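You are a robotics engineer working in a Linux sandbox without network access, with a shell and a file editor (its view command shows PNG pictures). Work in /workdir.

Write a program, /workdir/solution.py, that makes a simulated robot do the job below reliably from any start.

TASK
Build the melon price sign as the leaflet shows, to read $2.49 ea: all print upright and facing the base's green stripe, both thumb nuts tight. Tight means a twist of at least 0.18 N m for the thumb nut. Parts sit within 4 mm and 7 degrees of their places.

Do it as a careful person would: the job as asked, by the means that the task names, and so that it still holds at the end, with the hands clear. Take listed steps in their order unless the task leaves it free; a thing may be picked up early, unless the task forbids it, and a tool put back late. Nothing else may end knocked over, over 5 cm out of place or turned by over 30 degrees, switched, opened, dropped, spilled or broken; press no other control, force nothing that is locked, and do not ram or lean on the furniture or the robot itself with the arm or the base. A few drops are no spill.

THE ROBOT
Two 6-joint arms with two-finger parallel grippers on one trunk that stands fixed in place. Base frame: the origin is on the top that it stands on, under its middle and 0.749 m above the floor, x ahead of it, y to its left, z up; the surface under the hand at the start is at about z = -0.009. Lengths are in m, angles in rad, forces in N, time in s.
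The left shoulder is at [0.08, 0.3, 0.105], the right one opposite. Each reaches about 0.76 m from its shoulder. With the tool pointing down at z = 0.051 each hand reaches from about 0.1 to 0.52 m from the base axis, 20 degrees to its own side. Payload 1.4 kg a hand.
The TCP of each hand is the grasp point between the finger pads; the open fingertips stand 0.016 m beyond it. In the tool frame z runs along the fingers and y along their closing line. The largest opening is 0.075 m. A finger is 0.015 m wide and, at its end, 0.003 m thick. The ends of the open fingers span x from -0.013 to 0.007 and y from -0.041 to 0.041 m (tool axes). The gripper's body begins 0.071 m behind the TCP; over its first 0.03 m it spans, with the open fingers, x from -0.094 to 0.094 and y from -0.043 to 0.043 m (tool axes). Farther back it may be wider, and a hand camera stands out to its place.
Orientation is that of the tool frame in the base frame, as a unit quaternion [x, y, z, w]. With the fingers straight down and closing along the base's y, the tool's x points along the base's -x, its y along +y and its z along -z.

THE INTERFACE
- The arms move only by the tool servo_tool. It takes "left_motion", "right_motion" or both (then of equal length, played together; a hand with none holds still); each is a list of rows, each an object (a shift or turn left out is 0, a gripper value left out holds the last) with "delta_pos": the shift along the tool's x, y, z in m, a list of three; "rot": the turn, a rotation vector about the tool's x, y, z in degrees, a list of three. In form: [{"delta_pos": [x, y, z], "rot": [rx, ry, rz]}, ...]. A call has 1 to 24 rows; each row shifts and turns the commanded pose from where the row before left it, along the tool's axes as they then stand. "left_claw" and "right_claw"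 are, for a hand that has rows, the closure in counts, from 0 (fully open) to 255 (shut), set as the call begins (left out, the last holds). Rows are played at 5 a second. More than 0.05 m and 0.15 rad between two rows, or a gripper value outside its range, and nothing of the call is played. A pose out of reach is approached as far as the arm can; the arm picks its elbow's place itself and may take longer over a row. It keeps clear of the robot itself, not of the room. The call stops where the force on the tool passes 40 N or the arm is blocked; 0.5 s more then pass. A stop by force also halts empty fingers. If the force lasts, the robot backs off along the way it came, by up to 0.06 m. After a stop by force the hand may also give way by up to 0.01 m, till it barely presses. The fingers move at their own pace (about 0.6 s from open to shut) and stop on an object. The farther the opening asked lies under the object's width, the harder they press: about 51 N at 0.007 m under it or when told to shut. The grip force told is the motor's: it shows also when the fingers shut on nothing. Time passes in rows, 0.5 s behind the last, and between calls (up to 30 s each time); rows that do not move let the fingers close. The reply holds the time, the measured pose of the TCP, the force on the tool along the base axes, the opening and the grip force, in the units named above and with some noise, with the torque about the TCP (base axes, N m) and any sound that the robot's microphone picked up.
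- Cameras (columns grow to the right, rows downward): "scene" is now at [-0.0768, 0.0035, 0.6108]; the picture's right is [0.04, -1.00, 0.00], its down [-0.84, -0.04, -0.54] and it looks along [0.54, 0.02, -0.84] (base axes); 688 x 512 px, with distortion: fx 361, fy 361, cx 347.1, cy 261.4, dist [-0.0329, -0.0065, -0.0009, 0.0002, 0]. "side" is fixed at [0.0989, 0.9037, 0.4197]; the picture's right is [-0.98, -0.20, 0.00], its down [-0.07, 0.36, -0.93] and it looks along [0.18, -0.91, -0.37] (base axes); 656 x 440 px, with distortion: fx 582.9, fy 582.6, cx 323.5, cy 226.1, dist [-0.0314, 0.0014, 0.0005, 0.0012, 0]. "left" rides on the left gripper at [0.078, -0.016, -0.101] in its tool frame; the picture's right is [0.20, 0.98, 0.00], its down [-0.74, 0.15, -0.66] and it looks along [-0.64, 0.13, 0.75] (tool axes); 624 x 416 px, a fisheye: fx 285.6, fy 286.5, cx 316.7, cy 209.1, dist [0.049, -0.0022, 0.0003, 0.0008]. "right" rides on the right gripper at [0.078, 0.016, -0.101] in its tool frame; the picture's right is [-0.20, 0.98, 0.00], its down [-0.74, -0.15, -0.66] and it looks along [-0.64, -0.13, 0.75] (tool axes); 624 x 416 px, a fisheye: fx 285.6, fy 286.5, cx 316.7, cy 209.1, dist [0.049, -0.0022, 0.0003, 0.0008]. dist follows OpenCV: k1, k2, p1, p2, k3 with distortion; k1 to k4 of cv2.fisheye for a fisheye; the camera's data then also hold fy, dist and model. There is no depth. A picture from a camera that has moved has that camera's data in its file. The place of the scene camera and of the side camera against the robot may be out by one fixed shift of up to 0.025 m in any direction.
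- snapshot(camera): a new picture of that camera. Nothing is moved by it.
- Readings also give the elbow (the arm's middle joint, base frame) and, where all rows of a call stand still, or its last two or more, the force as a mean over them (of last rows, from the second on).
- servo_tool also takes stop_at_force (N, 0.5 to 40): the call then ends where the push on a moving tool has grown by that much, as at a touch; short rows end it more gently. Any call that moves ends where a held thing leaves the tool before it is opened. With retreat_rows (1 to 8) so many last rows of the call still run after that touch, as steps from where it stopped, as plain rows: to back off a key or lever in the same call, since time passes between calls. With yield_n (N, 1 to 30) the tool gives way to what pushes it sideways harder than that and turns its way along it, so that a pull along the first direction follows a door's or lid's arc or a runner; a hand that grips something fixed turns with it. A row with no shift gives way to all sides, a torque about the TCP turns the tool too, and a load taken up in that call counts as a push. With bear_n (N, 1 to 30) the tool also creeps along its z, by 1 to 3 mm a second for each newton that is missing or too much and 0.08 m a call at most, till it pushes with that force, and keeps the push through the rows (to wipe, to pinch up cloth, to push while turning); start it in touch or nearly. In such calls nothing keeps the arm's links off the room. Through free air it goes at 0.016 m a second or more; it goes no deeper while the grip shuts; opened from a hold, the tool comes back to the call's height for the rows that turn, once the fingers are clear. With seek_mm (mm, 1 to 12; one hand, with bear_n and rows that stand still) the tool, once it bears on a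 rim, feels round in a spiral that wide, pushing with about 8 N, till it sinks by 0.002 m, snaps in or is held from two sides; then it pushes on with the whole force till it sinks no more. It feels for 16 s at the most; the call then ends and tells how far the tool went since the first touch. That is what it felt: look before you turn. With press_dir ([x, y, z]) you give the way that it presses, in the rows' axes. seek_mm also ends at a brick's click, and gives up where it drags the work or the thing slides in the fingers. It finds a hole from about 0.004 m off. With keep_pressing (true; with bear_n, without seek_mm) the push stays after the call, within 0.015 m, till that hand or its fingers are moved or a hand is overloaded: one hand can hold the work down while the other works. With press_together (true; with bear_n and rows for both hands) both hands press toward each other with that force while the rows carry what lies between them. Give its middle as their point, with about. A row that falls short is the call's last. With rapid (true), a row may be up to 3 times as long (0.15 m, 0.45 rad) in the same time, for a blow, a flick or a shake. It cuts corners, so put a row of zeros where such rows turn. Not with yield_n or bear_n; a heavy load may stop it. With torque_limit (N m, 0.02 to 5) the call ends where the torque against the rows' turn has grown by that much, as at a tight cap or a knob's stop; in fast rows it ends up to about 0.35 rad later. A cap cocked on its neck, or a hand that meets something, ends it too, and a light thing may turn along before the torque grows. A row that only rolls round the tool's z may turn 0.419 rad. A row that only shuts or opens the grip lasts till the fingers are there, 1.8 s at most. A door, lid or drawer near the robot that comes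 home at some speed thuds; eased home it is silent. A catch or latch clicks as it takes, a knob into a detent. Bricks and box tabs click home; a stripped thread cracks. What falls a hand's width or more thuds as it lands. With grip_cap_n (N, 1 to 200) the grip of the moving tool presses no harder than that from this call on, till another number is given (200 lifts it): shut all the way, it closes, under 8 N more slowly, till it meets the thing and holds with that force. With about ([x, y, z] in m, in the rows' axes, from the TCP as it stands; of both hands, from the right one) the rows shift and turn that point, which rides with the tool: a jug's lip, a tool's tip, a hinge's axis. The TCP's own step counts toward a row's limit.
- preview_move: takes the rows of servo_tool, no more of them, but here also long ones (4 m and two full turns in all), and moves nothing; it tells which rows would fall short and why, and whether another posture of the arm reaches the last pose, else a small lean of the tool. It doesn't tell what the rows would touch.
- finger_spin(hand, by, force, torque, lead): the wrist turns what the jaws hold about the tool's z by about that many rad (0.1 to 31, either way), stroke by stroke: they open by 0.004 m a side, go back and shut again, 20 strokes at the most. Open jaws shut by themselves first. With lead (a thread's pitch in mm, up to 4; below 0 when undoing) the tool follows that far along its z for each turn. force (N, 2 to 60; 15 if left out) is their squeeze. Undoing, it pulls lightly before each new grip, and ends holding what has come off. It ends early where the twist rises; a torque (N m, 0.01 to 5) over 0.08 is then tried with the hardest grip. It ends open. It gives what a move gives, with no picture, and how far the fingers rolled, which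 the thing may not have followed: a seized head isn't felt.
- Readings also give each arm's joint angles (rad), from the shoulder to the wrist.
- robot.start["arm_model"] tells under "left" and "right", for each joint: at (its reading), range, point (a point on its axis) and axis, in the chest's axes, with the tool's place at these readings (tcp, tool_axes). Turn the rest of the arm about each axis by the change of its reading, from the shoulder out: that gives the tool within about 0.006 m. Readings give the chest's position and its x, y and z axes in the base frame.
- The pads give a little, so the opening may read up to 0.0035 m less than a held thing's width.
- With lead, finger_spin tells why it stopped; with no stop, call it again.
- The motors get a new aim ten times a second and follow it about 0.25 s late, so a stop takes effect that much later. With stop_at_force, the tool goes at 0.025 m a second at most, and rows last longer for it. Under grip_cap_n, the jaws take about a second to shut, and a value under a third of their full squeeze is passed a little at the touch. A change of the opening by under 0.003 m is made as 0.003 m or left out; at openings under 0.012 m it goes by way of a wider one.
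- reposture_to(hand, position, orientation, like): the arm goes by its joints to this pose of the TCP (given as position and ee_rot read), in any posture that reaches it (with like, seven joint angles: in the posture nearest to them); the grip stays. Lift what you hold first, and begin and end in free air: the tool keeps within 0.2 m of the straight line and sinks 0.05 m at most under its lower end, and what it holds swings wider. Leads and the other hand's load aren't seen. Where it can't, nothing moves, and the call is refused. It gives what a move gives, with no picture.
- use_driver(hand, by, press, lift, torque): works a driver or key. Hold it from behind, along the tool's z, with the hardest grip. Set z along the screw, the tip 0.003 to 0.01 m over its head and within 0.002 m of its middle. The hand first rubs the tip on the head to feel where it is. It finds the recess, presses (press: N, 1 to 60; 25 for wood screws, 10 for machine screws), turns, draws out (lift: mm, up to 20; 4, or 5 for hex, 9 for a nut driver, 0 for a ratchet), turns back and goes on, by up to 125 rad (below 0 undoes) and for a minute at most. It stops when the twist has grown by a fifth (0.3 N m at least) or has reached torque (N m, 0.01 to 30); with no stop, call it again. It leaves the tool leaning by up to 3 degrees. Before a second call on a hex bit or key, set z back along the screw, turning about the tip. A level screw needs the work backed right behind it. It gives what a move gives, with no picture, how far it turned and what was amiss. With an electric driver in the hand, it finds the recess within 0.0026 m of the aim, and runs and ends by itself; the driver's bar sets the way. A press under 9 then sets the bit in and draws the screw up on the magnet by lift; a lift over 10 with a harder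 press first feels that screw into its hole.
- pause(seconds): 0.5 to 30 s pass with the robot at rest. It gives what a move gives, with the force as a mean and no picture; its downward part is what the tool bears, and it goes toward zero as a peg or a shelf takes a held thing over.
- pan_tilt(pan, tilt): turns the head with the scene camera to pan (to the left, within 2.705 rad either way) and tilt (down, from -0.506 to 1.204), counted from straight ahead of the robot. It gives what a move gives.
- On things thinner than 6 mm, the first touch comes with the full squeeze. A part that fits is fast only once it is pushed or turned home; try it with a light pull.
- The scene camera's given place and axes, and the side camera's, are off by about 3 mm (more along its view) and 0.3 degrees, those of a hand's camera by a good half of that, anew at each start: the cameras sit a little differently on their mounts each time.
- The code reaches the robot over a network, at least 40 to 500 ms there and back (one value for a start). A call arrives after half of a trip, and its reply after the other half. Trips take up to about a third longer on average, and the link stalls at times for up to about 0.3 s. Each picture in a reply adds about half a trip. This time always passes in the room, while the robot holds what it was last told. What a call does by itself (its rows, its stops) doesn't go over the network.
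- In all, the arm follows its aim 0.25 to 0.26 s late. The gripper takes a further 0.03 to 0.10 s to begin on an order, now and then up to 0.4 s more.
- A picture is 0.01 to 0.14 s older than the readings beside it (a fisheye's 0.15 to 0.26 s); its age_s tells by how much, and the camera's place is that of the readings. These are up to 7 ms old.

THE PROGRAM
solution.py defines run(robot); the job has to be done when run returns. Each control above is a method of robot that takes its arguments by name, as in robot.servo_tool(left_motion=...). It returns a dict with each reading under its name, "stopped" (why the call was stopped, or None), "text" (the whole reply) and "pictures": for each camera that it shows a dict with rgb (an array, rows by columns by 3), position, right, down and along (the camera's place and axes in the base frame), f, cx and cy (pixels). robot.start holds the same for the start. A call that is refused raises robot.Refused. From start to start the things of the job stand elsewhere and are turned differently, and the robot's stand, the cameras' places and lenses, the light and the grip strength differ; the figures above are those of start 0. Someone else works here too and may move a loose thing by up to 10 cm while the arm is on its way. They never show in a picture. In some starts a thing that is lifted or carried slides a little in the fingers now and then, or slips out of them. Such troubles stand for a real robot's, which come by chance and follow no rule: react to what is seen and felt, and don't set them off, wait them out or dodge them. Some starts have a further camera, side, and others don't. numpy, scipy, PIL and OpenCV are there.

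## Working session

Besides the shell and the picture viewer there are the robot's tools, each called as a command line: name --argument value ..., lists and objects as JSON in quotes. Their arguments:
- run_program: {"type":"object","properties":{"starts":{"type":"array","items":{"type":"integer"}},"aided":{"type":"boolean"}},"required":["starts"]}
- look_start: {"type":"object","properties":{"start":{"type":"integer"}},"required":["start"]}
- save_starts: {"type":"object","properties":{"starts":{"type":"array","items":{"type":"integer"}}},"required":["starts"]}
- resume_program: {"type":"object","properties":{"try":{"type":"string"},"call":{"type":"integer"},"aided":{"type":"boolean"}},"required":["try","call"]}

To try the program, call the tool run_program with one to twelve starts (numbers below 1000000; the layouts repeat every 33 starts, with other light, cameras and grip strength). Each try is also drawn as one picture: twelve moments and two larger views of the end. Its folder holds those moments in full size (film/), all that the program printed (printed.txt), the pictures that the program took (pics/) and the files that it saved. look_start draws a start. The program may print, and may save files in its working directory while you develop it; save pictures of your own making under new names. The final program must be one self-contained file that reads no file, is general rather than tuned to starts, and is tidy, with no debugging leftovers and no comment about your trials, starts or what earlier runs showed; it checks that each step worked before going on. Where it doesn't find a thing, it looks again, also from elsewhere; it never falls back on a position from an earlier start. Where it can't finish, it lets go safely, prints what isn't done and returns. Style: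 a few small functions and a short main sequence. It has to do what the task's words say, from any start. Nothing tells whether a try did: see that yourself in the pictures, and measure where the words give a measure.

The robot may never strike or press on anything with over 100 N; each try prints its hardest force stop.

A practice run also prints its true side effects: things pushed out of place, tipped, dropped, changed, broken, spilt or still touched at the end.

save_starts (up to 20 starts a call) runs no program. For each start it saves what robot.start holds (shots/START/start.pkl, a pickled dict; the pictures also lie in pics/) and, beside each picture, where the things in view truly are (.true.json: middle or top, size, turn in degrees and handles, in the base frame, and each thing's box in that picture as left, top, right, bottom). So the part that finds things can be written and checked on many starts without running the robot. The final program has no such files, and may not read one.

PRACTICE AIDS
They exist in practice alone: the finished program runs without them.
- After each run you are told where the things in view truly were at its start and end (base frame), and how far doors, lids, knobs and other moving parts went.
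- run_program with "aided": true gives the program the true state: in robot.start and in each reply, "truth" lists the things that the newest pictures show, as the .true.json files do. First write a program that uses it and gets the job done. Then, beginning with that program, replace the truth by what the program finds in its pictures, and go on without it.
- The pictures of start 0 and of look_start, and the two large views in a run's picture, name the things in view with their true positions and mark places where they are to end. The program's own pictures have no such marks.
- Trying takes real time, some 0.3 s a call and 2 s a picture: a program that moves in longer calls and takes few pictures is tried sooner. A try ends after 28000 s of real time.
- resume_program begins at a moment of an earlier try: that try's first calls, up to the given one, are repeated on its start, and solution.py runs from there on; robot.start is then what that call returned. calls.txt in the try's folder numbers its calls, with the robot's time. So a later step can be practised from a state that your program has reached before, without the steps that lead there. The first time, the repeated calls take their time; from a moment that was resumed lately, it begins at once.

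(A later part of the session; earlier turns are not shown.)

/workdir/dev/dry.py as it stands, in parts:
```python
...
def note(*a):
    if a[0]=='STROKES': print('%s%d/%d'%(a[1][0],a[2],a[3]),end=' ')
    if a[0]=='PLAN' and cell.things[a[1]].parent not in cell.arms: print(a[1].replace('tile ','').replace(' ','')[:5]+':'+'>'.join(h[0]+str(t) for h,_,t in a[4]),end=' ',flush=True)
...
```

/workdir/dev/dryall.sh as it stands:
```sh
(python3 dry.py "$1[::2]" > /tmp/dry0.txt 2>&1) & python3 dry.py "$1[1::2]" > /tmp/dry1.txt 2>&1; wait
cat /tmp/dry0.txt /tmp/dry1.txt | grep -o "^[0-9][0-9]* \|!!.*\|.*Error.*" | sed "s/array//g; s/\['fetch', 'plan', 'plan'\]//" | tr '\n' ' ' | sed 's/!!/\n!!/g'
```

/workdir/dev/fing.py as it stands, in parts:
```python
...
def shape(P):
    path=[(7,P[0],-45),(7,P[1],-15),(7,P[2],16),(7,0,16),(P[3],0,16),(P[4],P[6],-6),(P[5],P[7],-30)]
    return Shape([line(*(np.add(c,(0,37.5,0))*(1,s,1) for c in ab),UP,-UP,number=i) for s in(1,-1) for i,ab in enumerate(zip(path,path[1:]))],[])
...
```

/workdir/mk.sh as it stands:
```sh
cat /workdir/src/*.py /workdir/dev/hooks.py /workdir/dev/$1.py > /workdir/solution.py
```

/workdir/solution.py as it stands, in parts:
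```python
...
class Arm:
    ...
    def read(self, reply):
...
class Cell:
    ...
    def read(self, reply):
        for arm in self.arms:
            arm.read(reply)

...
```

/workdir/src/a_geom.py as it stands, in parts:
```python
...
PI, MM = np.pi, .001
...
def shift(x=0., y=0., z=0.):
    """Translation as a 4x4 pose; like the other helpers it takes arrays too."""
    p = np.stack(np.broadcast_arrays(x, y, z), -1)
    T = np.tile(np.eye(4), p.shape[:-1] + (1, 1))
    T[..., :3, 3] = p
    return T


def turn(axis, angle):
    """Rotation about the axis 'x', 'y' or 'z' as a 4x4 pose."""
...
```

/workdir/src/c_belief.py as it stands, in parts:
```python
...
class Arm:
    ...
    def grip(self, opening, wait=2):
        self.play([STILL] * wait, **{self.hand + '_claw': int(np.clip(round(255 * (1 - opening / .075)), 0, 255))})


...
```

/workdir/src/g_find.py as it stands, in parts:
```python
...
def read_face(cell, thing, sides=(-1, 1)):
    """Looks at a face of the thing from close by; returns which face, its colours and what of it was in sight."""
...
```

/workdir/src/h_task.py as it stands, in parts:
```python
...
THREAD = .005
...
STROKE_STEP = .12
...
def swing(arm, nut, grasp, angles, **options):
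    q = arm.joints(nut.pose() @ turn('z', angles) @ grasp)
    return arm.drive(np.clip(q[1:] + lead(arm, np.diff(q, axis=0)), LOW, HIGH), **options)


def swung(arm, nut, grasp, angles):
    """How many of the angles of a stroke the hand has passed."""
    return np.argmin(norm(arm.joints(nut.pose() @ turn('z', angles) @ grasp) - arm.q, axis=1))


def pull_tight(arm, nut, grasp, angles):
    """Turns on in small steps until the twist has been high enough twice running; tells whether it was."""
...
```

```bash
cd /workdir; cat src/g_find.py; cat dev/hooks.py dev/m3.py
```

```text
# ---------------------------------------------------------------- finding things by colour
# A tint is the middle and the spread of (red/green, blue/green, brightness), as logarithms against the table's wood.

WOOD = (0, 0, 0), (.07, .09, 1)
DARK = (-.13, .21, -.65), (.05, .07, .4)
GREY = (-.15, .2, -.12), (.06, .08, .3)
PALE = (-.1, .14, 0), (.05, .05, .5)
PAPER = (-.12, .17, 0), (.07, .07, 3)
GOLD = (.1, -.8, -.3), (.14, .3, 1)
LIME = (-.33, -.75, -.6), (.12, .35, 1)
GREEN = (-.55, -.1, -1), (.17, .15, 1)
RED = (.85, .14, -.6), (.25, .2, 1)
TINTS = {BASE: [DARK], BAR: [DARK], TILE_HOLDER: [GREY, PALE], POST_HOLDER: [GREY, PALE],
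         PANEL_HOLDER: [GREY, GREEN], TILE: [PALE], POST: [PALE], STRIP: [LIME], PANEL: [GREEN], NUT: [GOLD],
         STAR: [GOLD], MELON: [RED, GREEN], LEAFLET: [PAPER]}
PITCH = .0025
GRID = np.moveaxis(np.mgrid[-.15:.95:PITCH, -.95:.85:PITCH, :1], 0, -1)[:, :, 0]
AWAY = shift(z=-50)
ROUGHLY = doubt([5, 5, 0], [0, 0, 2])


def log_colours(rgb):
    red, green, blue = np.moveaxis(np.log(rgb + 6.), -1, 0)
    return np.stack([red - green, blue - green, (red + green + blue) / 3], -1)


def likeness(colours, tints):
    return np.max([np.exp(-.5 * (((colours - middle) / spread) ** 2).sum(-1)) for middle, spread in tints], 0)


def limeness(colours):
    return np.minimum(colours @ [-1, -.4, 0], colours @ [.7, -2, 0])


def sample(image, pixels):
    return cv2.remap(image.astype(np.float32), pixels.astype(np.float32), None, cv2.INTER_LINEAR)


def measure_wood(arm, photos):
    """Notes the colour that the table has for this arm's camera."""
    colours = []
    for photo in photos:
        with photo:
            pixels, seen = photo.pixels(GRID[100:260:4, 180:540:4])
        colours += [sample(photo.rgb, pixels)[seen]] * (photo.arm is arm)
    arm.wood = np.median(log_colours(np.vstack(colours)), 0)


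def chart(photos, tints, height, ignored=()):
    """A map of the level at this height over the table: how much it has the tints, leaving the ignored things out."""
    total, weights = 0, .02
    for photo in photos:
        with photo:
            points, camera = apply(photo.cell.table.pose() @ shift(z=height), GRID), photo.arm.camera.pose()
            (pixels, seen), free = photo.pixels(points), np.ones(photo.rgb.shape[:2], np.uint8)
            for thing in ignored:
                corners = photo.project(apply(inv(camera) @ thing.pose(), thing.shape.points))
                cv2.fillConvexPoly(free, cv2.convexHull(corners.round().astype(np.int32)), 0)
        rays = points - camera[:3, 3]
        weight = seen * sample(cv2.erode(free, None), pixels) * (rays[..., 2] / norm(rays, axis=-1)) ** 4
        total += weight * sample(likeness(log_colours(cv2.blur(photo.rgb, (3, 3))) - photo.arm.wood, tints), pixels)
        weights += weight
    return (total / weights).astype(np.float32)


def patches(level, width, depth):
    """The places where a patch of this size stands out most on a chart, as (score, pose)."""
    reach = int(np.hypot(width, depth) / 2 / PITCH) + 6
    cells = np.moveaxis(np.mgrid[-reach:reach + 1, -reach:reach + 1], 0, -1) * PITCH
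    yaws, scores = np.arange(0, PI, .01 / max(width, depth, .06)), []
    for yaw in yaws:
        u, v = np.moveaxis(np.abs(cells @ turn('z', yaw)[:2, :2]) - [width / 2, depth / 2], -1, 0)
        zones = (u < 0) & (v < 0), (np.abs(u - .007) < .006) & (v < 0), (np.abs(v - .007) < .006) & (u < 0)
        scores.append(cv2.filter2D(level, -1, sum(k * zone / zone.sum() for k, zone in zip((1, -.5, -.5), zones))))
    best, yaws = np.max(scores, 0), yaws[np.argmax(scores, 0)]
    peaks = (best == cv2.dilate(best, np.ones((15, 15)))) & (best > max(.1, .6 * best.max()))
    return sorted(zip(best[peaks], shift(*GRID[peaks].T) @ turn('z', yaws[peaks])), key=first, reverse=True)[:3]


def evidence(photos, things):
    """Fits the things to the pictures; returns how much of their edges, and of their colours, these show."""
    found, expected = np.zeros((len(things), 2)), np.full((len(things), 2), 3.)
    for photo in photos:
        with photo:
            photo.found, photo.expected = collections.Counter(), collections.Counter()
            photo.match(things)
            if things[0].shape is STRIP:
                photo.match_ends(things[0])
            for k, thing in enumerate(things):
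                core = thing.shape.boxes[0]
                colours, seen = photo.colours(thing, core[:3] + np.linspace([-.9, 0, .7], [.9, 0, .7], 12)[None] * core[3:])
                found[k] += photo.found[thing], (likeness(colours, TINTS[thing.shape])[seen] > .1).sum()
                expected[k] += photo.expected[thing], seen.sum()
    return (found / expected).mean(0) @ [.8, .2]


def choose(photos, thing, guesses, least=.6):
    """Puts the thing at the guess (parent, pose, doubt) that the pictures bear out best, if any is good enough."""
    cell, outcomes = photos[0].cell, []
    before = thing.parent, thing.rest, cell.belief.mean, cell.belief.cov
    for guess in guesses:
        thing.attach(*guess)
        nearest = sorted(photos, key=lambda photo: norm(photo.eye - thing.middle()))[:8]
        outcomes.append((evidence(nearest, cell.load_of(thing)), (*guess[:2], cell.belief.mean, cell.belief.cov)))
        cell.belief.mean, cell.belief.cov = before[2:]
    note('choose', thing.name, 100 * np.array([o[0] for o in outcomes]))
    share, (thing.parent, thing.rest, cell.belief.mean, cell.belief.cov) = max([(least, before)] + outcomes, key=first)
    return share > least


def first(items):
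    return items[0]


def ground_at(cell, things, place):
    """Height over the table of what is at this place."""
    tops = [0]
    for T, half in (solid for thing in things for solid in thing.solids()):
        x, y, z = (inv(T) @ cell.table.pose() @ place)[:3, 3]
        tops.append((half[2] - z) * (abs(x) < half[0] and abs(y) < half[1] and -z - half[2] < .003))
    return max(tops)


def places_for(photos, thing):
    """Guesses at where the thing stands on the table."""
    cell, shape = photos[0].cell, thing.shape
    others = [other for other in cell.things.values() if other.root() is not thing and not other.lost() and other.shape in TINTS]
    alike = [other for other in others if LEAFLET in (shape, other.shape) or TINTS[other.shape][0] == TINTS[shape][0]]
    width, depth, height = (.42, .04, 0) if shape is LEAFLET else 2 * shape.boxes[0, 3:]
    found = patches(cell.top * chart(photos, TINTS[shape], .7 * height, alike), width, depth)
    note('patches', thing.name, 100 * np.array([f[0] for f in found]))
    flips = turn('z', [0] if shape in (BAR, STRIP, NUT) else [0, PI]) @ shift(0, -depth / 2 * (shape is LEAFLET))
    return [(cell.table, T @ flip, ROUGHLY) for _, T in found for flip in flips if ground_at(cell, others, T) < .01]


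def find_table(photos):
    """Marks the table on the chart; returns the corners of its outline and its four directions."""
    wood = cv2.erode(np.uint8(chart(photos, [WOOD], 0) > .4), None)
    outline = cv2.convexHull(max(cv2.findContours(wood, cv2.RETR_EXTERNAL, cv2.CHAIN_APPROX_SIMPLE)[0], key=cv2.contourArea))
    photos[0].cell.top = cv2.fillConvexPoly(np.zeros_like(wood), outline, 1)
    return GRID[outline[:, 0, 1], outline[:, 0, 0]], turn('z', np.radians(np.arange(0, 360, 90) - cv2.minAreaRect(outline)[2]))


def raise_walls(cell, corners, sides):
    """The table stands in a corner of the room, with walls behind the leaflet and to its right."""
    back = np.argmax(sides[:, :, 1] @ cell.things['leaflet'].pose()[:, 1])
    for name, side, gap in (('back wall', sides[back], .02), ('side wall', sides[back - 1], .05)):
        Thing(cell, name, WALL, cell.table, side @ shift(0, (corners @ side[:3, 1]).max() + gap), doubt(0, 0))


# ---------------------------------------------------------------- telling front from back

def face_of(shape, side, pitch):
    """A grid of points on the front (-1) or back (1)."""
    width, depth, height = shape.size
    z, x = np.mgrid[height - .002:.002:-pitch, -.45 * width:.45 * width:pitch]
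    return np.stack([-side * x, 0 * x + side * depth / 2, z], -1)


def face_views(arm, thing, sides):
    """Readings from which the arm's camera sees one of these faces, as (worth, arm, readings, side)."""
    here, choices = arm.q, viewpoints(arm, thing.middle(), None if arm.other().held() else [])
    eyes = (inv(thing.pose()) @ arm.frames(choices)[-1] @ arm.camera.local())[:, :3, 3]
    detail, views = np.abs(eyes[:, 1]) / norm(eyes, axis=1) ** 2 * np.isin(np.sign(eyes[:, 1]), sides), []
    for k in np.argsort(-detail)[:30]:
        arm.q, side = choices[k], np.sign(eyes[k, 1])
        seen = View(arm).in_sight(thing, face_of(thing.shape, side, .006))[1]
        views.append((detail[k] * seen.mean() ** 2, arm, choices[k], side))
    arm.q = here
    return views


def read_face(cell, thing, sides=(-1, 1)):
    """Looks at a face of the thing from close by; returns which face, its colours and what of it was in sight."""
    views = [view for arm in cell.arms if not arm.held() for view in face_views(arm, thing, sides) if view[0] > .3]
    for worth, arm, q, side in sorted(views, key=first, reverse=True)[:6]:
        open_to(arm, .075)
        if arm.other().held() is not thing:
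            make_way(arm.other(), [q])
        if reach(arm, q):
            photo = look(arm, thing)
            note('FACE', thing.name, side, worth, photo.share(thing))
            if photo.lacks(thing):
                raise Astray(f'the {thing.name} is not where it was')
            return side, *photo.colours(thing, face_of(thing.shape, side, MM / 2))
    raise Setback(f'no view of the face of the {thing.name}')


def is_front(shape, colours, seen):
    if shape is BASE:
        note('stripe', (limeness(colours[seen]) > .3).mean())
        return (limeness(colours[seen]) > .3).mean() > .1
    brightness = cv2.blur(colours[..., 2], (3, 3))
    note('ink', np.percentile((cv2.blur(brightness, (31, 1)) - brightness)[seen], 95))
    return np.percentile((cv2.blur(brightness, (31, 1)) - brightness)[seen], 95) > .1


def find_front(cell, thing):
    """The base's stripe and the strip's print decide which way round they stand."""
    side, *face = read_face(cell, thing)
    if is_front(thing.shape, *face) != (side < 0):
        thing.attach(thing.parent, thing.local() @ turn('z', PI), doubt([2, 2, 0], [0, 0, .5]))
    thing.unread = False


# ---------------------------------------------------------------- surveying the table

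SURVEY = [(.25, -1), (-.4, -1), (-1.05, -1), (-.5, 0), (.25, 0), (.9, 1), (.25, 1)]
KIT = [('base', BASE, []),
       ('tile holder', TILE_HOLDER, [(f'tile {sign}', TILE, (54 * (i % 4) - 81, 70 * (i // 4) - 35, 32 * (i // 4) + 6))
                                     for i, sign in enumerate('9 $ 7 2. 5 ea 4 3.'.split())]),
       ('post holder', POST_HOLDER, [('post 1', POST, (-102, 0, 5)), ('post 2', POST, (-42, 0, 5)),
                                     ('star topper', STAR, (28, 0, 15)), ('melon topper', MELON, (110, 0, 15))]),
       ('panel holder', PANEL_HOLDER, [('name panel', PANEL, (0, 25, 4))]),
       ('leaflet', LEAFLET, []), ('origin strip', STRIP, []), ('cross bar', BAR, []), ('nut 1', NUT, []), ('nut 2', NUT, [])]


def calibrate_camera(arm):
    """Places the camera against its own open fingers."""
    photo, fingers = Photo(arm), Frame(arm.cell.belief, arm, np.eye(4), doubt(.2, .2))
    photo.covers, fingers.shape = [], OPEN_FINGERS
    photo.match([fingers], least=.6)


def survey(cell, aside=0.):
    """Takes pictures of the whole table from above with both hands."""
    photos = []
    park_both(cell)
    for arm in cell.arms:
        s = SIDE[arm.hand]
        if not arm.held():
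            open_to(arm, .075)
        for pan, roll in SURVEY:
            if reach(arm, np.array([s * (pan + aside), -.3, 1.45, 1.48, -.15 * s * roll, 1.57 * s * roll])):
                photos.append(Photo(arm))
        make_way(arm, [arm.other().q])
    return photos


def list_kit(cell):
    for name, shape, parts in KIT:
        thing = Thing(cell, name, shape, cell.table, AWAY, doubt(0, 0))
        for part_name, part_shape, place in parts:
            Thing(cell, part_name, part_shape, thing, shift(*np.multiply(place, MM)), doubt(.4, .4))
    cell.things['origin strip'].homes = [(cell.things['panel holder'], shift(0, -.025, .008), doubt([2, .4, .3], .4))]


def search(cell, photos):
    """Looks in the pictures for all things that are missing or no longer where they were."""
    for thing in [thing for thing in cell.things.values() if thing.parent is cell.table and thing.shape in TINTS]:
        stay = [(cell.table, thing.local(), ROUGHLY)] * (not thing.lost())
        thing.attach(cell.table, AWAY @ thing.local(), doubt(0, 0))
        places = places_for(photos, thing)
        if thing.shape is BASE:
            places = [place for place in places if place[1][:, 0] @ thing.local()[:, 0] > 0]
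        choose(photos, thing, stay + thing.homes + places)
        thing.unread |= thing.shape is STRIP


def take_stock(cell, photos=()):
    """Makes sure of where everything is; what isn't found is looked for again from other places."""
    for aside in cell.random.permutation([.1, .3, -.2]):
        search(cell, photos or survey(cell, aside))
        photos, missing = (), [thing.name for thing in cell.things.values() if thing.lost()]
        if not missing:
            return
    raise Setback('not found: ' + ', '.join(missing))


def explore(cell):
    for arm in cell.arms:
        calibrate_camera(arm)
    for arm in cell.arms:
        arm.drive([np.r_[arm.q[0], .1, 1.2, 1.45, 0, 0], PARK])
    photos = survey(cell)
    align_cameras(photos)
    for arm in cell.arms:
        measure_wood(arm, photos)
    outline = find_table(photos)
    list_kit(cell)
    take_stock(cell, photos)
    raise_walls(cell, *outline)


# ---- development hooks
import pickle, time
np.set_printoptions(precision=1, suppress=True, linewidth=200)
LOG = open('log.txt', 'w'); CELL = []; NPIC = [0]; TRUTH = {}
def note(*a):
    print('%4.0f' % (CELL[0].last['time'] if CELL else 0), *[('%.2f' % x if isinstance(x, float) else x) for x in a], file=LOG, flush=True)
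_read = Cell.read
def read_(self, reply):
    self.last = reply; CELL[:] = [self]; _read(self, reply)
Cell.read = read_
def freeze(cell):
    names = {id(a): a.hand for a in cell.arms}; names.update({id(t): n for n, t in cell.things.items()}); names[id(cell.table)] = 'table'
    shapes = {id(v): k for k, v in globals().items() if isinstance(v, Shape)}
    return dict(v=1, mean=cell.belief.mean.copy(), cov=cell.belief.cov.astype(np.float64), time=cell.last['time'], calls=cell.robot.calls,
        things=[(n, shapes[id(t.shape)], names[id(t.parent)], t.rest, t.at) for n, t in cell.things.items()],
        arms=[{k: getattr(a, k) for k in ('q', 'lash', 'bias', 'aim', 'bend', 'opening', 'wood') if hasattr(a, k)} | dict(mount=a.camera.rest) for a in cell.arms])
class Spy:
    def __init__(s, robot): s.r, s.start, s.Refused, s.calls = robot, robot.start, robot.Refused, 0
    def __getattr__(s, name):
        def call(**kw):
            r = getattr(s.r, name)(**kw); s.calls += 1
            if r.get('stopped'): note('STOP', r['stopped'])
            for l in r.get('text', '').split('\n'):
                if l.strip() and 'joints allow' not in l and not l.startswith(('time', 'left_', 'right_', 'chest', 'head ', 'taken', 'stops so far')): note(l[:200])
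            if name == 'snapshot':
                NPIC[0] += 1
                for t in r.get('truth', []): TRUTH[t['name']] = t
                with open('shots.pkl', 'ab') as f: pickle.dump((kw['camera'], freeze(CELL[0]), r.get('truth')), f)
            return r
        return call
_look = look
def look(arm, *a, **k):
    before = arm.pose(); t = time.process_time(); p = _look(arm, *a, **k)
    note('  pic', NPIC[0], arm.hand[0], untwist(inv(before) @ arm.pose())[:3] * 1000, ' '.join('%s:%d/%d' % (x.name.replace(' ', '')[-7:], p.found[x], p.expected[x]) for x in p.expected if p.expected[x] > 4 and (p.share(x) < .5 or x.parent in arm.cell.arms or x.name == 'base')))
    return p
_plan = plan
def plan(cell, job):
    t = time.process_time(); c = _plan(cell, job)
    note('PLAN', job.part.name, 'call', cell.robot.calls, [(a.hand, (G @ PAD)[[0, 2], 3].round(3).tolist(), round(np.degrees(np.arctan2(G[2, 0], -G[2, 2])))) for a, G, w in c[:1 if c[-1] is cell.table else 9]] + [('T', 0, '')] * (c[-1] is cell.table), time.process_time() - t)
    return c
def from_truth(cell):
    by = collections.defaultdict(list)
    for t in cell.robot.start['truth']: by[t['name']].append(shift(*t['centre'][:2]) @ turn('z', np.radians(t['yaw'])))
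    flat = doubt([6, 6, 0], [0, 0, 1.5])
    add = lambda n, s, T: Thing(cell, n, s, cell.table, T, flat)
    add('base', BASE, by['sign base'][0]); add('cross bar', BAR, by['cross bar'][0])
    for i in (1, 2): add(f'nut {i}', NUT, by['thumb nut'][i - 1])
    h = add('tile holder', TILE_HOLDER, by['dollar tile'][0] @ shift(.027, .035))
    for i, n in enumerate('9 $ 7 2. 5 ea 4 3.'.split()):
        Thing(cell, 'tile ' + n, TILE, h, shift((i % 4 - 1.5) * .054, *((-.035, .006) if i < 4 else (.035, .038))), doubt(.3, .5))
    h = add('post holder', POST_HOLDER, by['star topper'][0] @ shift(-.028))
    for n, s, x, z in (('post 1', POST, -.102, .005), ('post 2', POST, -.042, .005), ('star topper', STAR, .028, .015), ('melon topper', MELON, .11, .015)):
        Thing(cell, n, s, h, shift(x, 0, z), doubt(.4, .3))
    h = add('panel holder', PANEL_HOLDER, by['name panel'][0] @ shift(0, -.025))
    Thing(cell, 'name panel', PANEL, h, shift(0, .025, .004), doubt(.4, .3))
    S = by['origin strip'][0]
    if norm((inv(h.local()) @ S)[:2, 3] - [0, -.025]) < .006: Thing(cell, 'origin strip', STRIP, h, shift(0, -.025, .008), doubt(.4, .3))
    else: add('origin strip', STRIP, S)
def begin(robot):
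    st = {k: v for k, v in robot.start.items()}; pickle.dump(st, open('start.pkl', 'wb'))
    cell = Cell(Spy(robot)); cell.read(robot.start); return cell
def resume(robot, run, pic):
    """Goes on from the belief saved with a picture of an earlier try."""
    f = open(f'/workdir/runs/{run}/shots.pkl', 'rb')
    for _ in range(pic): _, st, _ = pickle.load(f)
    now = robot.start; spy = Spy(robot); spy.start = pickle.load(open(f'/workdir/runs/{run}/start.pkl', 'rb')); pickle.dump(spy.start, open('start.pkl', 'wb'))
    cell = Cell(spy); by = {a.hand: a for a in cell.arms}; by['table'] = cell.table; spy.calls = st['calls']
    for n, s, p, rest, at in st['things']: by[n] = Thing(cell, n, globals()[s], None, rest, doubt(0, 0)); by[n].at = at
    for n, s, p, rest, at in st['things']: by[n].parent = by[p]
    for a, d in zip(cell.arms, st['arms']): a.__dict__.update(d); a.camera.rest = d['mount']
    cell.belief.mean, cell.belief.cov = st['mean'], st['cov']; cell.read(robot.pause(seconds=.5))
    return cell
_run = run
def run(robot):
    pickle.dump(dict(robot.start), open('start.pkl', 'wb')); _init = Cell.__init__
    def init(s, r): _init(s, r); s.last = r.start; CELL[:] = [s]
    Cell.__init__ = init; _run(Spy(robot))
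```

```bash
cd /workdir; ./ed <<'E'
@@ dry.py sub
    def lacks(s,t): return False
==
    def lacks(s,t): return False
    def colours(s,t,p): return np.zeros(p.shape),np.ones(p.shape[:-1],bool)
def find_front(cell,thing): read_face(cell,thing);thing.unread=False
@@ d sub
max(scores[45] + 2, 15)
==
max(scores[45] + 2, 35)
E
./mk.sh m3; cd dev; (timeout 3000 bash dryall.sh "list(range(33))" > /tmp/dryall.txt 2>&1 &) ; cd ..; W=200 ./lg 018_start106 "STROKES" 45 "pic|\.\." | head -90
```

```text
1568 STROKES left 96.26 40.00
1577 pic 336 l [0.7 0.2 0.8] 
1579 pic 337 l [0.1 0. 0. ] 
1583 moved leaflet [ 3. 17.5 2.9 17.6] [ 2.5 -5.2 0. 0. -0. 3.4]
1583 pic 338 l [-0.2 -0.1 -0.7] 
1590 pic 339 l [0.6 0.3 0.3] 
1590 .. [-0.2 0.2 -7.4] [-0.2 0.1 -7.3] [-2.8, 3.3, -2.6]
1595 GRIP 24.30
1599 STROKE 159.65 0.09 [-8.3, 2.8, -5.9]
1606 pic 340 l [1.3 0. 0.1] 
1606 .. [ 0.1 0.1 -7.3] [ 0.1 0. -7.3] [-2.5, 3.6, -1.8]
1611 GRIP 24.30
1615 STROKE 159.70 0.06 [-7.6, 1.6, -0.8]
1622 pic 341 l [ 0.6 0.3 -0.2] 
1622 .. [ 0. 0.1 -7.5] [ 0. 0.1 -7.5] [-3.8, 3.3, -2.1]
1627 GRIP 24.60
1632 STROKE 159.52 0.08 [-7.7, 3.0, -1.0]
1639 pic 342 l [ 0.7 -0.3 -0.6] 
1639 .. [ 0.2 0. -7.7] [ 0.2 0. -7.7] [-2.2, 3.1, -1.1]
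1642 GRIP 25.00
1647 STROKE 159.30 0.06 [-6.7, 2.0, -3.6]
1654 pic 343 l [ 0.5 -0.1 -0.2] 
1654 .. [ 0.3 -0. -7.9] [ 0.3 -0. -7.8] [-3.3, 5.0, -2.6]
1658 GRIP 25.00
1663 STROKE 159.15 0.10 [-9.0, 3.0, -0.3]
1670 pic 344 l [ 0.7 0.2 -0. ] 
1670 .. [ 0. 0.1 -8.2] [ 0. 0.1 -8.2] [-1.3, 3.3, -1.8]
1675 GRIP 24.30
1679 STROKE 158.84 0.11 [-9.4, 1.9, -0.6]
1686 pic 345 l [ 0.2 0. -0.9] 
1686 .. [ 0. 0.1 -8.4] [ 0. 0.1 -8.3] [-4.0, 4.1, -1.7]
1688 GRIP 24.00
1693 STROKE 158.65 0.08 [-3.7, 0.3, -0.3]
1700 pic 346 l [ 1.2 -0.5 -0.3] 
1700 .. [ 0.3 0.1 -8.6] [ 0.3 0. -8.6] [-2.1, 3.1, -3.1]
1705 GRIP 24.60
1709 STROKE 158.43 0.10 [-8.5, 2.1, 0.1]
1716 pic 347 l [ 0.7 0.1 -0.6] 
1716 .. [ 0.2 0.1 -8.9] [ 0.2 0.1 -8.8] [-3.1, 4.6, -2.3]
1721 GRIP 25.00
1725 STROKE 158.16 0.10 [-6.8, 2.9, -0.2]
1732 pic 348 l [0.6 0.1 0.1] 
1732 .. [ 0.2 0.1 -9. ] [ 0.2 0.1 -9. ] [-1.2, 3.2, -0.9]
1737 GRIP 25.00
1742 STROKE 157.99 0.11 [-0.9, 0.7, -0.3]bash: ./mk.sh: Permission denied
```

```bash
cd /workdir; bash mk.sh m3; cat mk.sh; grep -n "STROKE\|twists\|STOP" runs/018_start106/log.txt | sed -n 8,50p | cut -c1-200; ls runs | tail -8; cat dev/lib.py | head -40; cat dev/show.py
```

```text
cat /workdir/src/*.py /workdir/dev/hooks.py /workdir/dev/$1.py > /workdir/solution.py
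716:1693 STROKE 158.65 0.08 [-3.7, 0.3, -0.3]
720:1709 STROKE 158.43 0.10 [-8.5, 2.1, 0.1]
724:1725 STROKE 158.16 0.10 [-6.8, 2.9, -0.2]
728:1742 STROKE 157.99 0.11 [-0.9, 0.7, -0.3]
732:1758 STROKE 157.59 0.11 [-7.9, 1.6, 0.8]
736:1774 STROKE 157.31 0.10 [-8.8, 1.5, -4.1]
741:1790 STROKE 157.03 0.10 [-2.1, 1.0, -0.3]
745:1805 STROKE 156.73 0.13 [-7.4, 2.1, -1.5]
749:1817 STOP stopped in row 8 (left hand): the torque grew by the amount asked; the commanded pose is now the measured one
751:1824 twists [ 0. 12. 30. 40. 57.]
752:1824 STROKE 156.53 0.57 [-2.1, -0.5, -0.8]
802:1953 STROKES left 123.76 15.00
810:1986 STROKE 159.73 0.06 [-1.9, 0.0, 0.8]
814:2002 STROKE 159.53 0.06 [-1.5, 3.4, -0.1]
818:2020 STROKE 159.38 0.06 [-3.3, 4.7, 0.3]
822:2037 STROKE 159.09 0.08 [-2.6, 2.0, -0.1]
826:2053 STROKE 158.81 0.10 [-3.4, 5.4, 0.1]
830:2070 STROKE 158.53 0.03 [0.3, -1.3, 1.2]
834:2086 STROKE 158.26 0.10 [-3.4, 3.2, 0.3]
838:2104 STROKE 157.98 0.06 [-0.9, 0.3, 0.7]
842:2120 STROKE 157.72 0.05 [-1.5, 1.5, -0.4]
846:2137 STROKE 157.39 0.07 [-2.2, 2.9, 1.3]
850:2155 STROKE 157.15 0.08 [-1.5, -0.1, 1.6]
854:2173 STROKE 156.74 0.09 [-1.3, 1.0, 0.0]
858:2190 STROKE 156.43 0.08 [-2.3, 3.3, -0.2]
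862:2208 STROKE 156.03 0.08 [-0.6, 1.2, 1.1]
866:2226 STROKE 155.75 0.05 [-3.3, 2.2, 0.9]
870:2244 STROKE 155.35 0.07 [-2.4, 2.5, 0.1]
874:2262 STROKE 155.02 0.07 [-0.9, 0.9, 0.1]
878:2275 STOP stopped in row 12 (left hand): the torque grew by the amount asked; the commanded pose is now the measured one
880:2291 twists [  0. -15.   2.  11.  15.  22.  27.  32.  34.  37.  44.]
881:2291 STROKE 154.70 0.44 [-5.1, 4.4, -0.2]
017_start4
017_start8
018_start100
018_start102
018_start104
018_start106
018_start108
018_start114
import os; os.environ['OMP_NUM_THREADS']='1'; os.environ['OPENBLAS_NUM_THREADS']='1'
import sys,glob,pickle,json,time; sys.path.insert(0,'/workdir/dev')
from mont import load,truth,mont,save,crop
for _f in sorted(glob.glob('/workdir/src/*.py')): exec(compile(open(_f).read(),_f,'exec'))
np.set_printoptions(precision=2,suppress=True,linewidth=170)
cv2.setNumThreads(1)
def note(*a): pass
class Fake:
    class Refused(Exception): pass
    def __init__(s,n): s.start=load(n) if isinstance(n,int) else n
def shots(run):
    d=glob.glob(f'/workdir/runs/{run}')[0];out=[]
    with open(d+'/shots.pkl','rb') as f:
        while f.peek(1): out.append(pickle.load(f))
    files=sorted((x for x in glob.glob(d+'/pics/*.png') if not os.path.basename(x).startswith('000')),key=lambda x:int(os.path.basename(x).split('_')[0]))[-len(out):]
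    return pickle.load(open(d+'/start.pkl','rb')),[o+(f,) for o,f in zip(out,files)]
def thaw(start,st):
    n0=len(Cell(Fake(start)).belief.mean)
    if (len(st['mean'])-n0)%6==0 and not st.get('v'):
        ins=[36,75];st=dict(st,mean=np.insert(st['mean'],np.repeat(ins,3),0),cov=np.insert(np.insert(st['cov'],np.repeat(ins,3),0,0),np.repeat(ins,3),0,1),things=[t[:4]+(t[4]+6,) for t in st['things']]);Arm.wood=np.array([.2,-.3,4.8])
    cell=Cell(Fake(start));by={a.hand:a for a in cell.arms};by['table']=cell.table
    for n,s,p,rest,at in st['things']: by[n]=Thing(cell,n,globals()[s],None,rest,doubt(0,0));by[n].at=at
    for n,s,p,rest,at in st['things']: by[n].parent=by[p]
    for a,d in zip(cell.arms,st['arms']): a.__dict__.update(d);a.camera.rest=d['mount']
    cell.belief.mean,cell.belief.cov=st['mean'].copy(),st['cov'].astype(float)
    return cell
def photo_of(cell,hand,file):
    arm=cell.arms[hand=='right'];cell.robot.pause=lambda **k:None;rd=cell.read;cell.read=lambda r:None
    cell.robot.snapshot=lambda camera:{'pictures':{camera:{'rgb':cv2.imread(file)[...,::-1].copy()}}}
    p=Photo(arm);cell.read=rd;return p
def overlay(p,k=2,mask=True):
    im=(255*(p.rgb/255.)**.7).astype(np.uint8)
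    im=cv2.resize(im,None,fx=k,fy=k,interpolation=cv2.INTER_CUBIC)
    if mask: cv2.drawContours(im,[c*k for c in cv2.findContours(1-np.max([c[0] for c in p.covers],0),1,1)[0]],-1,(0,0,255))
    if p.cell.things:
        for u in p.edges(list(p.cell.things.values()))[0]:
            x,y=((u+.5)*k-.5).round().astype(int);im[y:y+2,x:x+2]=(255,0,255)
    return im
def survey_of(run):
    """A fresh cell with the survey pictures of a run."""
from lib import *
os.system('rm -f /workdir/view/g.png')
# show.py run k cols pics... ; k>2 crops round the tool
run,k,cols=sys.argv[1],int(sys.argv[2]),int(sys.argv[3]);start,S=shots(run);ims=[]
for a in sys.argv[4:]:
    n,*name=a.split(':');h,st,tr,f=S[int(n)-1];cell=thaw(start,st);p=photo_of(cell,h,f)
    if not os.environ.get('PRE'):
        p.match_all()
    im=overlay(p,k)
    if k>2:
        X=p.arm.pose()@[0,0,.035,1] if not name else cell.things[name[0]].pose()@[*(np.array(eval(name[1]))/1000 if len(name)>1 else (0,0,0)),1]
        u=p.pixels(X[None,:3])[0][0]*k;im=cv2.getRectSubPix(im,(560,480),(int(u[0])-.5,int(u[1])-.5))
    im=im[::-1,::-1].copy();cv2.putText(im,n+h[0],(5,20),0,.7,(255,0,0),2);ims.append(im)
save('g.png',mont(ims,cols))
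```

```bash
cd /workdir; sed -n 740,760p runs/018_start106/log.txt | cut -c1-200; ls runs/018_start106; cd dev; python3 show.py 018_start106 3 3 "345:nut 1" "352:nut 1" "353:nut 1"; grep -n "^ *1[0-9][0-9][0-9]\b" ../runs/018_start106/calls.txt | head -3; head -5 ../runs/018_start106/calls.txt
```

```text
1786 GRIP 24.30
1790 STROKE 157.03 0.10 [-2.1, 1.0, -0.3]
1796   pic 352 l [-0.3 -0.3 -0.4] 
1796    .. [  0.1   0.3 -10.3] [  0.1   0.3 -10.3] [-3.9, 5.2, -1.8]
1801 GRIP 24.60
1805 STROKE 156.73 0.13 [-7.4, 2.1, -1.5]
1812   pic 353 l [ 0.5  0.4 -0.4] 
1812    .. [  0.1   0.2 -10.5] [  0.1   0.2 -10.5] [-4.3, 4.5, -2.7]
1817 GRIP 25.00
1817 STOP stopped in row 8 (left hand): the torque grew by the amount asked; the commanded pose is now the measured one
1817 stopped in row 8 (left hand): the torque grew by the amount asked; the commanded pose is now the measured one
1824 twists [ 0. 12. 30. 40. 57.]
1824 STROKE 156.53 0.57 [-2.1, -0.5, -0.8]
1829 PLAN nut 2 call 1223 [('left', [0.0, 0.013], -20)] 2.12
1838   pic 354 l [-0.7 -0.4 -0.4] 
1844   pic 355 l [-0.  -0.5  0. ] 
1853   pic 356 l [-0.2  0.  -0.4] 
1860 GRIP 24.30
1866   pic 357 l [ 0.2 -0.3  0.1] nut2:25/30
1866 PLAN nut 2 call 1248 [('left', [0.002, 0.01], -19)] 1.82
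1873   pic 358 l [ 0.6  1.3 -0.4] base:28/51 nut2:26/30
calls.txt
film
film.png
log.txt
pics
printed.txt
shots.pkl
solution.py
start.pkl
1000:1000 1440.0 s pause
1001:1001 1440.5 s snapshot
1002:1002 1442.2 s servo_tool
1 1.2 s pause
2 1.6 s snapshot
3 3.2 s pause
4 3.6 s snapshot
5 6.9 s servo_tool
```

View /workdir/view/g.png

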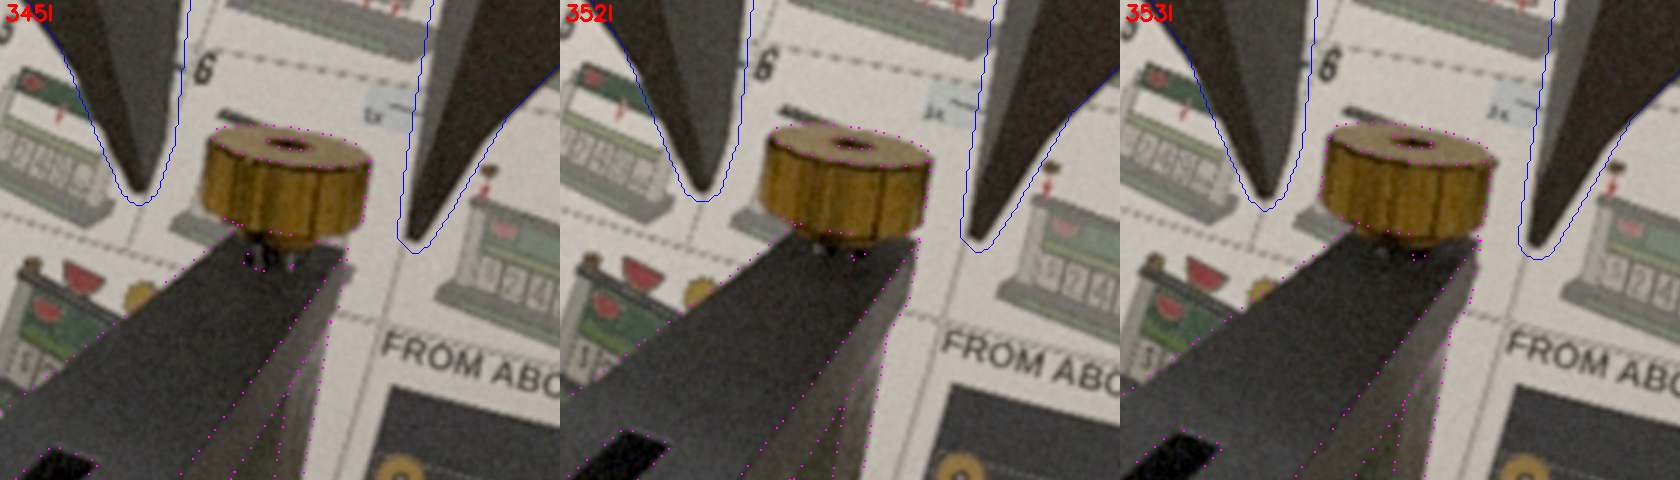

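```bash
cd /workdir; for r in runs/01[5678]_*; do echo -n "$r: "; grep -A1 "twists" $r/log.txt | grep STROKE | awk '{printf "%s(%s) ", $3, $4}'; echo; done; cat /tmp/dry0.txt /tmp/dry1.txt | cut -c1-400
```

```text
runs/015_start0: 
runs/015_start20: 
runs/015_start29: 
runs/015_start6: 
runs/015_start8: 
runs/016_start1: 
runs/016_start10: 
runs/016_start2: 
runs/016_start20: 
runs/016_start8: 
runs/017_start10: 
runs/017_start2: 
runs/017_start20: 
runs/017_start4: 
runs/017_start8: 
runs/018_start100: 155.43(0.40) 154.37(0.40) 
runs/018_start102: 
runs/018_start104: 154.72(0.43) 154.99(0.40) 
runs/018_start106: 156.53(0.57) 154.70(0.44) 
runs/018_start108: 
runs/018_start114: 
0 view 4.4 $:l-25 2.:l-20 4:l-20 9:l-20 ea:l-20 post1:l-53 post1:l-75>r53 post1:l-53 post2:l-20 view 4.0 origi:r-20 namep:r-20 cross:r-20 nut1:r-20 nut1:r-20 nut1:r-20 1 view 4.5 $:l-5 2.:l-5 4:l-10 9:l5 ea:l-15 post1:l-15 post1:l-20 post1:l-20 post2:l-25 view 4.3 origi:r-25 namep:r-30 cross:r-30 nut1:l-25 nut1:l-20 nut1:l-20 l144/14 nut2:r-20 
```

```bash
cd /workdir; ./ed <<'E'
@@ h sub
        grasp, room = shift(z=.012) @ turn('y', -tilt)
==
        grasp, room = shift(z=.013 + .0025 * tilt) @ turn('y', -tilt)
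@@ h span
        snug = snug or not swing(arm, nut, shift(z=-.001) @ grasp, angles, torque_limit=.2)
==
        note('STROKE', 
==
        resists = snug or not swing(arm, nut, shift(z=-.001) @ grasp, angles, torque_limit=.2)
        pulled = resists and pull_tight(arm, nut, grasp, angles)
        turned = swung(arm, nut, grasp, angles) * STROKE_STEP
        tight, snug, sunk = snug and pulled and turned < .4, arm.torque[2] > .2, turned / (2 * PI) * MM
        note('STROKE', turned, 
@@ h sub
    """Runs the nut down its stud stroke by stroke and pulls it tight."""
==
    """Runs the nut down its stud stroke by stroke, until it holds the full twist right from a fresh grip."""
@@ h sub
-job.depth - THREAD / 3
==
-job.depth - THREAD / 2
E
sed -n '/^def tighten/,/^# ---/p' src/h_task.py | tail -22; grep -c "left the tool" runs/*/log.txt | grep -v ":0"; grep -il "slip\|slid" runs/*/printed.txt; for r in runs/01[4-8]_*; do echo -n "$(basename $r):$(grep -c GRIP $r/log.txt)/$(tail -1 $r/log.txt | cut -c1-4) "; done
```

```text
    for _ in range(80):
        swing(arm, nut, grasp, angles[max(swung(arm, nut, grasp, angles), 1)::-1])
        watch(job)
        settle(arm, lambda: nut.pose() @ start, .0015, 2)
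        close_on(arm, nut, NUT.size[0])
        resists = snug or not swing(arm, nut, shift(z=-.001) @ grasp, angles, torque_limit=.2)
        pulled = resists and pull_tight(arm, nut, grasp, angles)
        turned = swung(arm, nut, grasp, angles) * STROKE_STEP
        tight, snug, sunk = snug and pulled and turned < .4, arm.torque[2] > .2, turned / (2 * PI) * MM
        note('STROKE', turned, 
        note('STROKE', nut.local()[2, 3] * 1000, arm.torque[2], cell.last[arm.hand + '_contact_force'])
        nut.attach(nut.parent, shift(STUD * MM, 0, np.clip(nut.local()[2, 3] - sunk, .154, .161)), doubt(.3, [.3, .3, 0]))
        arm.grip(.04)
        if tight:
            let_go(arm, NUT.size[0])
            if job.miss()[2] > -job.depth - THREAD / 2:
                raise Setback(f'the {nut.name} binds before it is down')
            return
    raise Setback(f'the {nut.name} does not get tight')


# ---------------------------------------------------------------- the job
runs/016_start1/log.txt:3
runs/018_start108/log.txt:3
014_start0:0/ 161 014_start16:0/ 136 014_start20:0/ 127 014_start29:0/ 165 014_start3:0/ 104 014_start6:0/ 126 014_start8:0/  82 015_start0:3/ 015_start20:4/ 015_start29:1/ 015_start6:1/ 015_start8:6/ 016_start1:5/ 016_start10:6/ 016_start2:4/ 016_start20:5/ 016_start8:6/ 017_start10:9/ 017_start2:1/ 017_start20:10/ 017_start4:8/ 017_start8:11/1745 018_start100:51/2700 018_start102:8/1253 018_start104:53/2496 018_start106:47/2582 018_start108:16/1714 018_start114:15/1448 Traceback (most recent call last):
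  File "/workdir/./ed", line 18, in <module>
    for f in glob.glob('/workdir/src/*.py'): compile(open(f).read(),f,'exec')
                                             ~~~~~~~^^^^^^^^^^^^^^^^^^^^^^^^^
  File "/workdir/src/h_task.py", line 349
    note('STROKE', turned, 
        ^
SyntaxError: '(' was never closed
```

```bash
cd /workdir; sed -i "/note('STROKE', turned, $/d; s/note('STROKE', nut.local/note('STROKE', turned, nut.local/" src/h_task.py; bash mk.sh m3; python3 -c "compile(open('solution.py').read(),'s','exec')"; grep -B6 -A3 "STOP.*left the tool" runs/016_start1/log.txt runs/018_start108/log.txt | cut -d/ -f3- | cut -c1-160; cat runs/018_start104/printed.txt | head -20
```

```text
log.txt- 321 PLAN origin strip call 255 [('right', [0.045, 0.015], -25)] 0.18
log.txt- 334    moved origin strip [ 70. 144.  31. 150.] [ 0.7  1.7  0.  -0.  -0.  18.4]
log.txt- 334   pic 73 r [ 0.7 -0.2  0.7] base:59/63
log.txt- 338   pic 74 r [ 0.1 -0.4  0. ] base:55/59
log.txt- 341   pic 75 r [ 0.8  0.3 -0. ] base:37/46
log.txt- 345 GRIP 3.60
log.txt: 346 STOP stopped in row 5 (right hand): the held thing left the tool; the commanded pose is now the measured one
log.txt- 346 stopped in row 5 (right hand): the held thing left the tool; the commanded pose is now the measured one
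log.txt- 349 Traceback (most recent call last):
log.txt-  File "solution.py", line 1460, in run
--
log.txt-1443    .. [ 4.3 -2.1  4.2] [ 4.7  1.9 11.1] [0.0, 1.0, 2.0]
log.txt-1443 down -1.00
log.txt-1445    moved origin strip [ 3.1 21.2  3.  21.3] [ -0.7  -0.3   0.1 -11.6  54.9   4.9]
log.txt-1445   pic 353 r [-0.1  0.1  0. ] base:12/17 instrip:21/21
log.txt-1447   pic 354 l [-0.  0.  0.] base:34/54 instrip:18/27
log.txt-1447    .. [ 5.4 -3.3  3.6] [ 5.2 -0.5  5.7] [0.0, 1.1, 2.0]
log.txt:1447 STOP stopped in row 1 (right hand): the held thing left the tool; the commanded pose is now the measured one
log.txt-1447 stopped in row 1 (right hand): the held thing left the tool; the commanded pose is now the measured one
log.txt-1448 SETBACK stopped in row 1 (right hand): the held thing left the tool; the commanded pose is now the measured one
log.txt-1512 choose base [78.9]
post 1: the post 1 is not between the fingers
melon topper: the melon topper does not go in
The sign is built.
```

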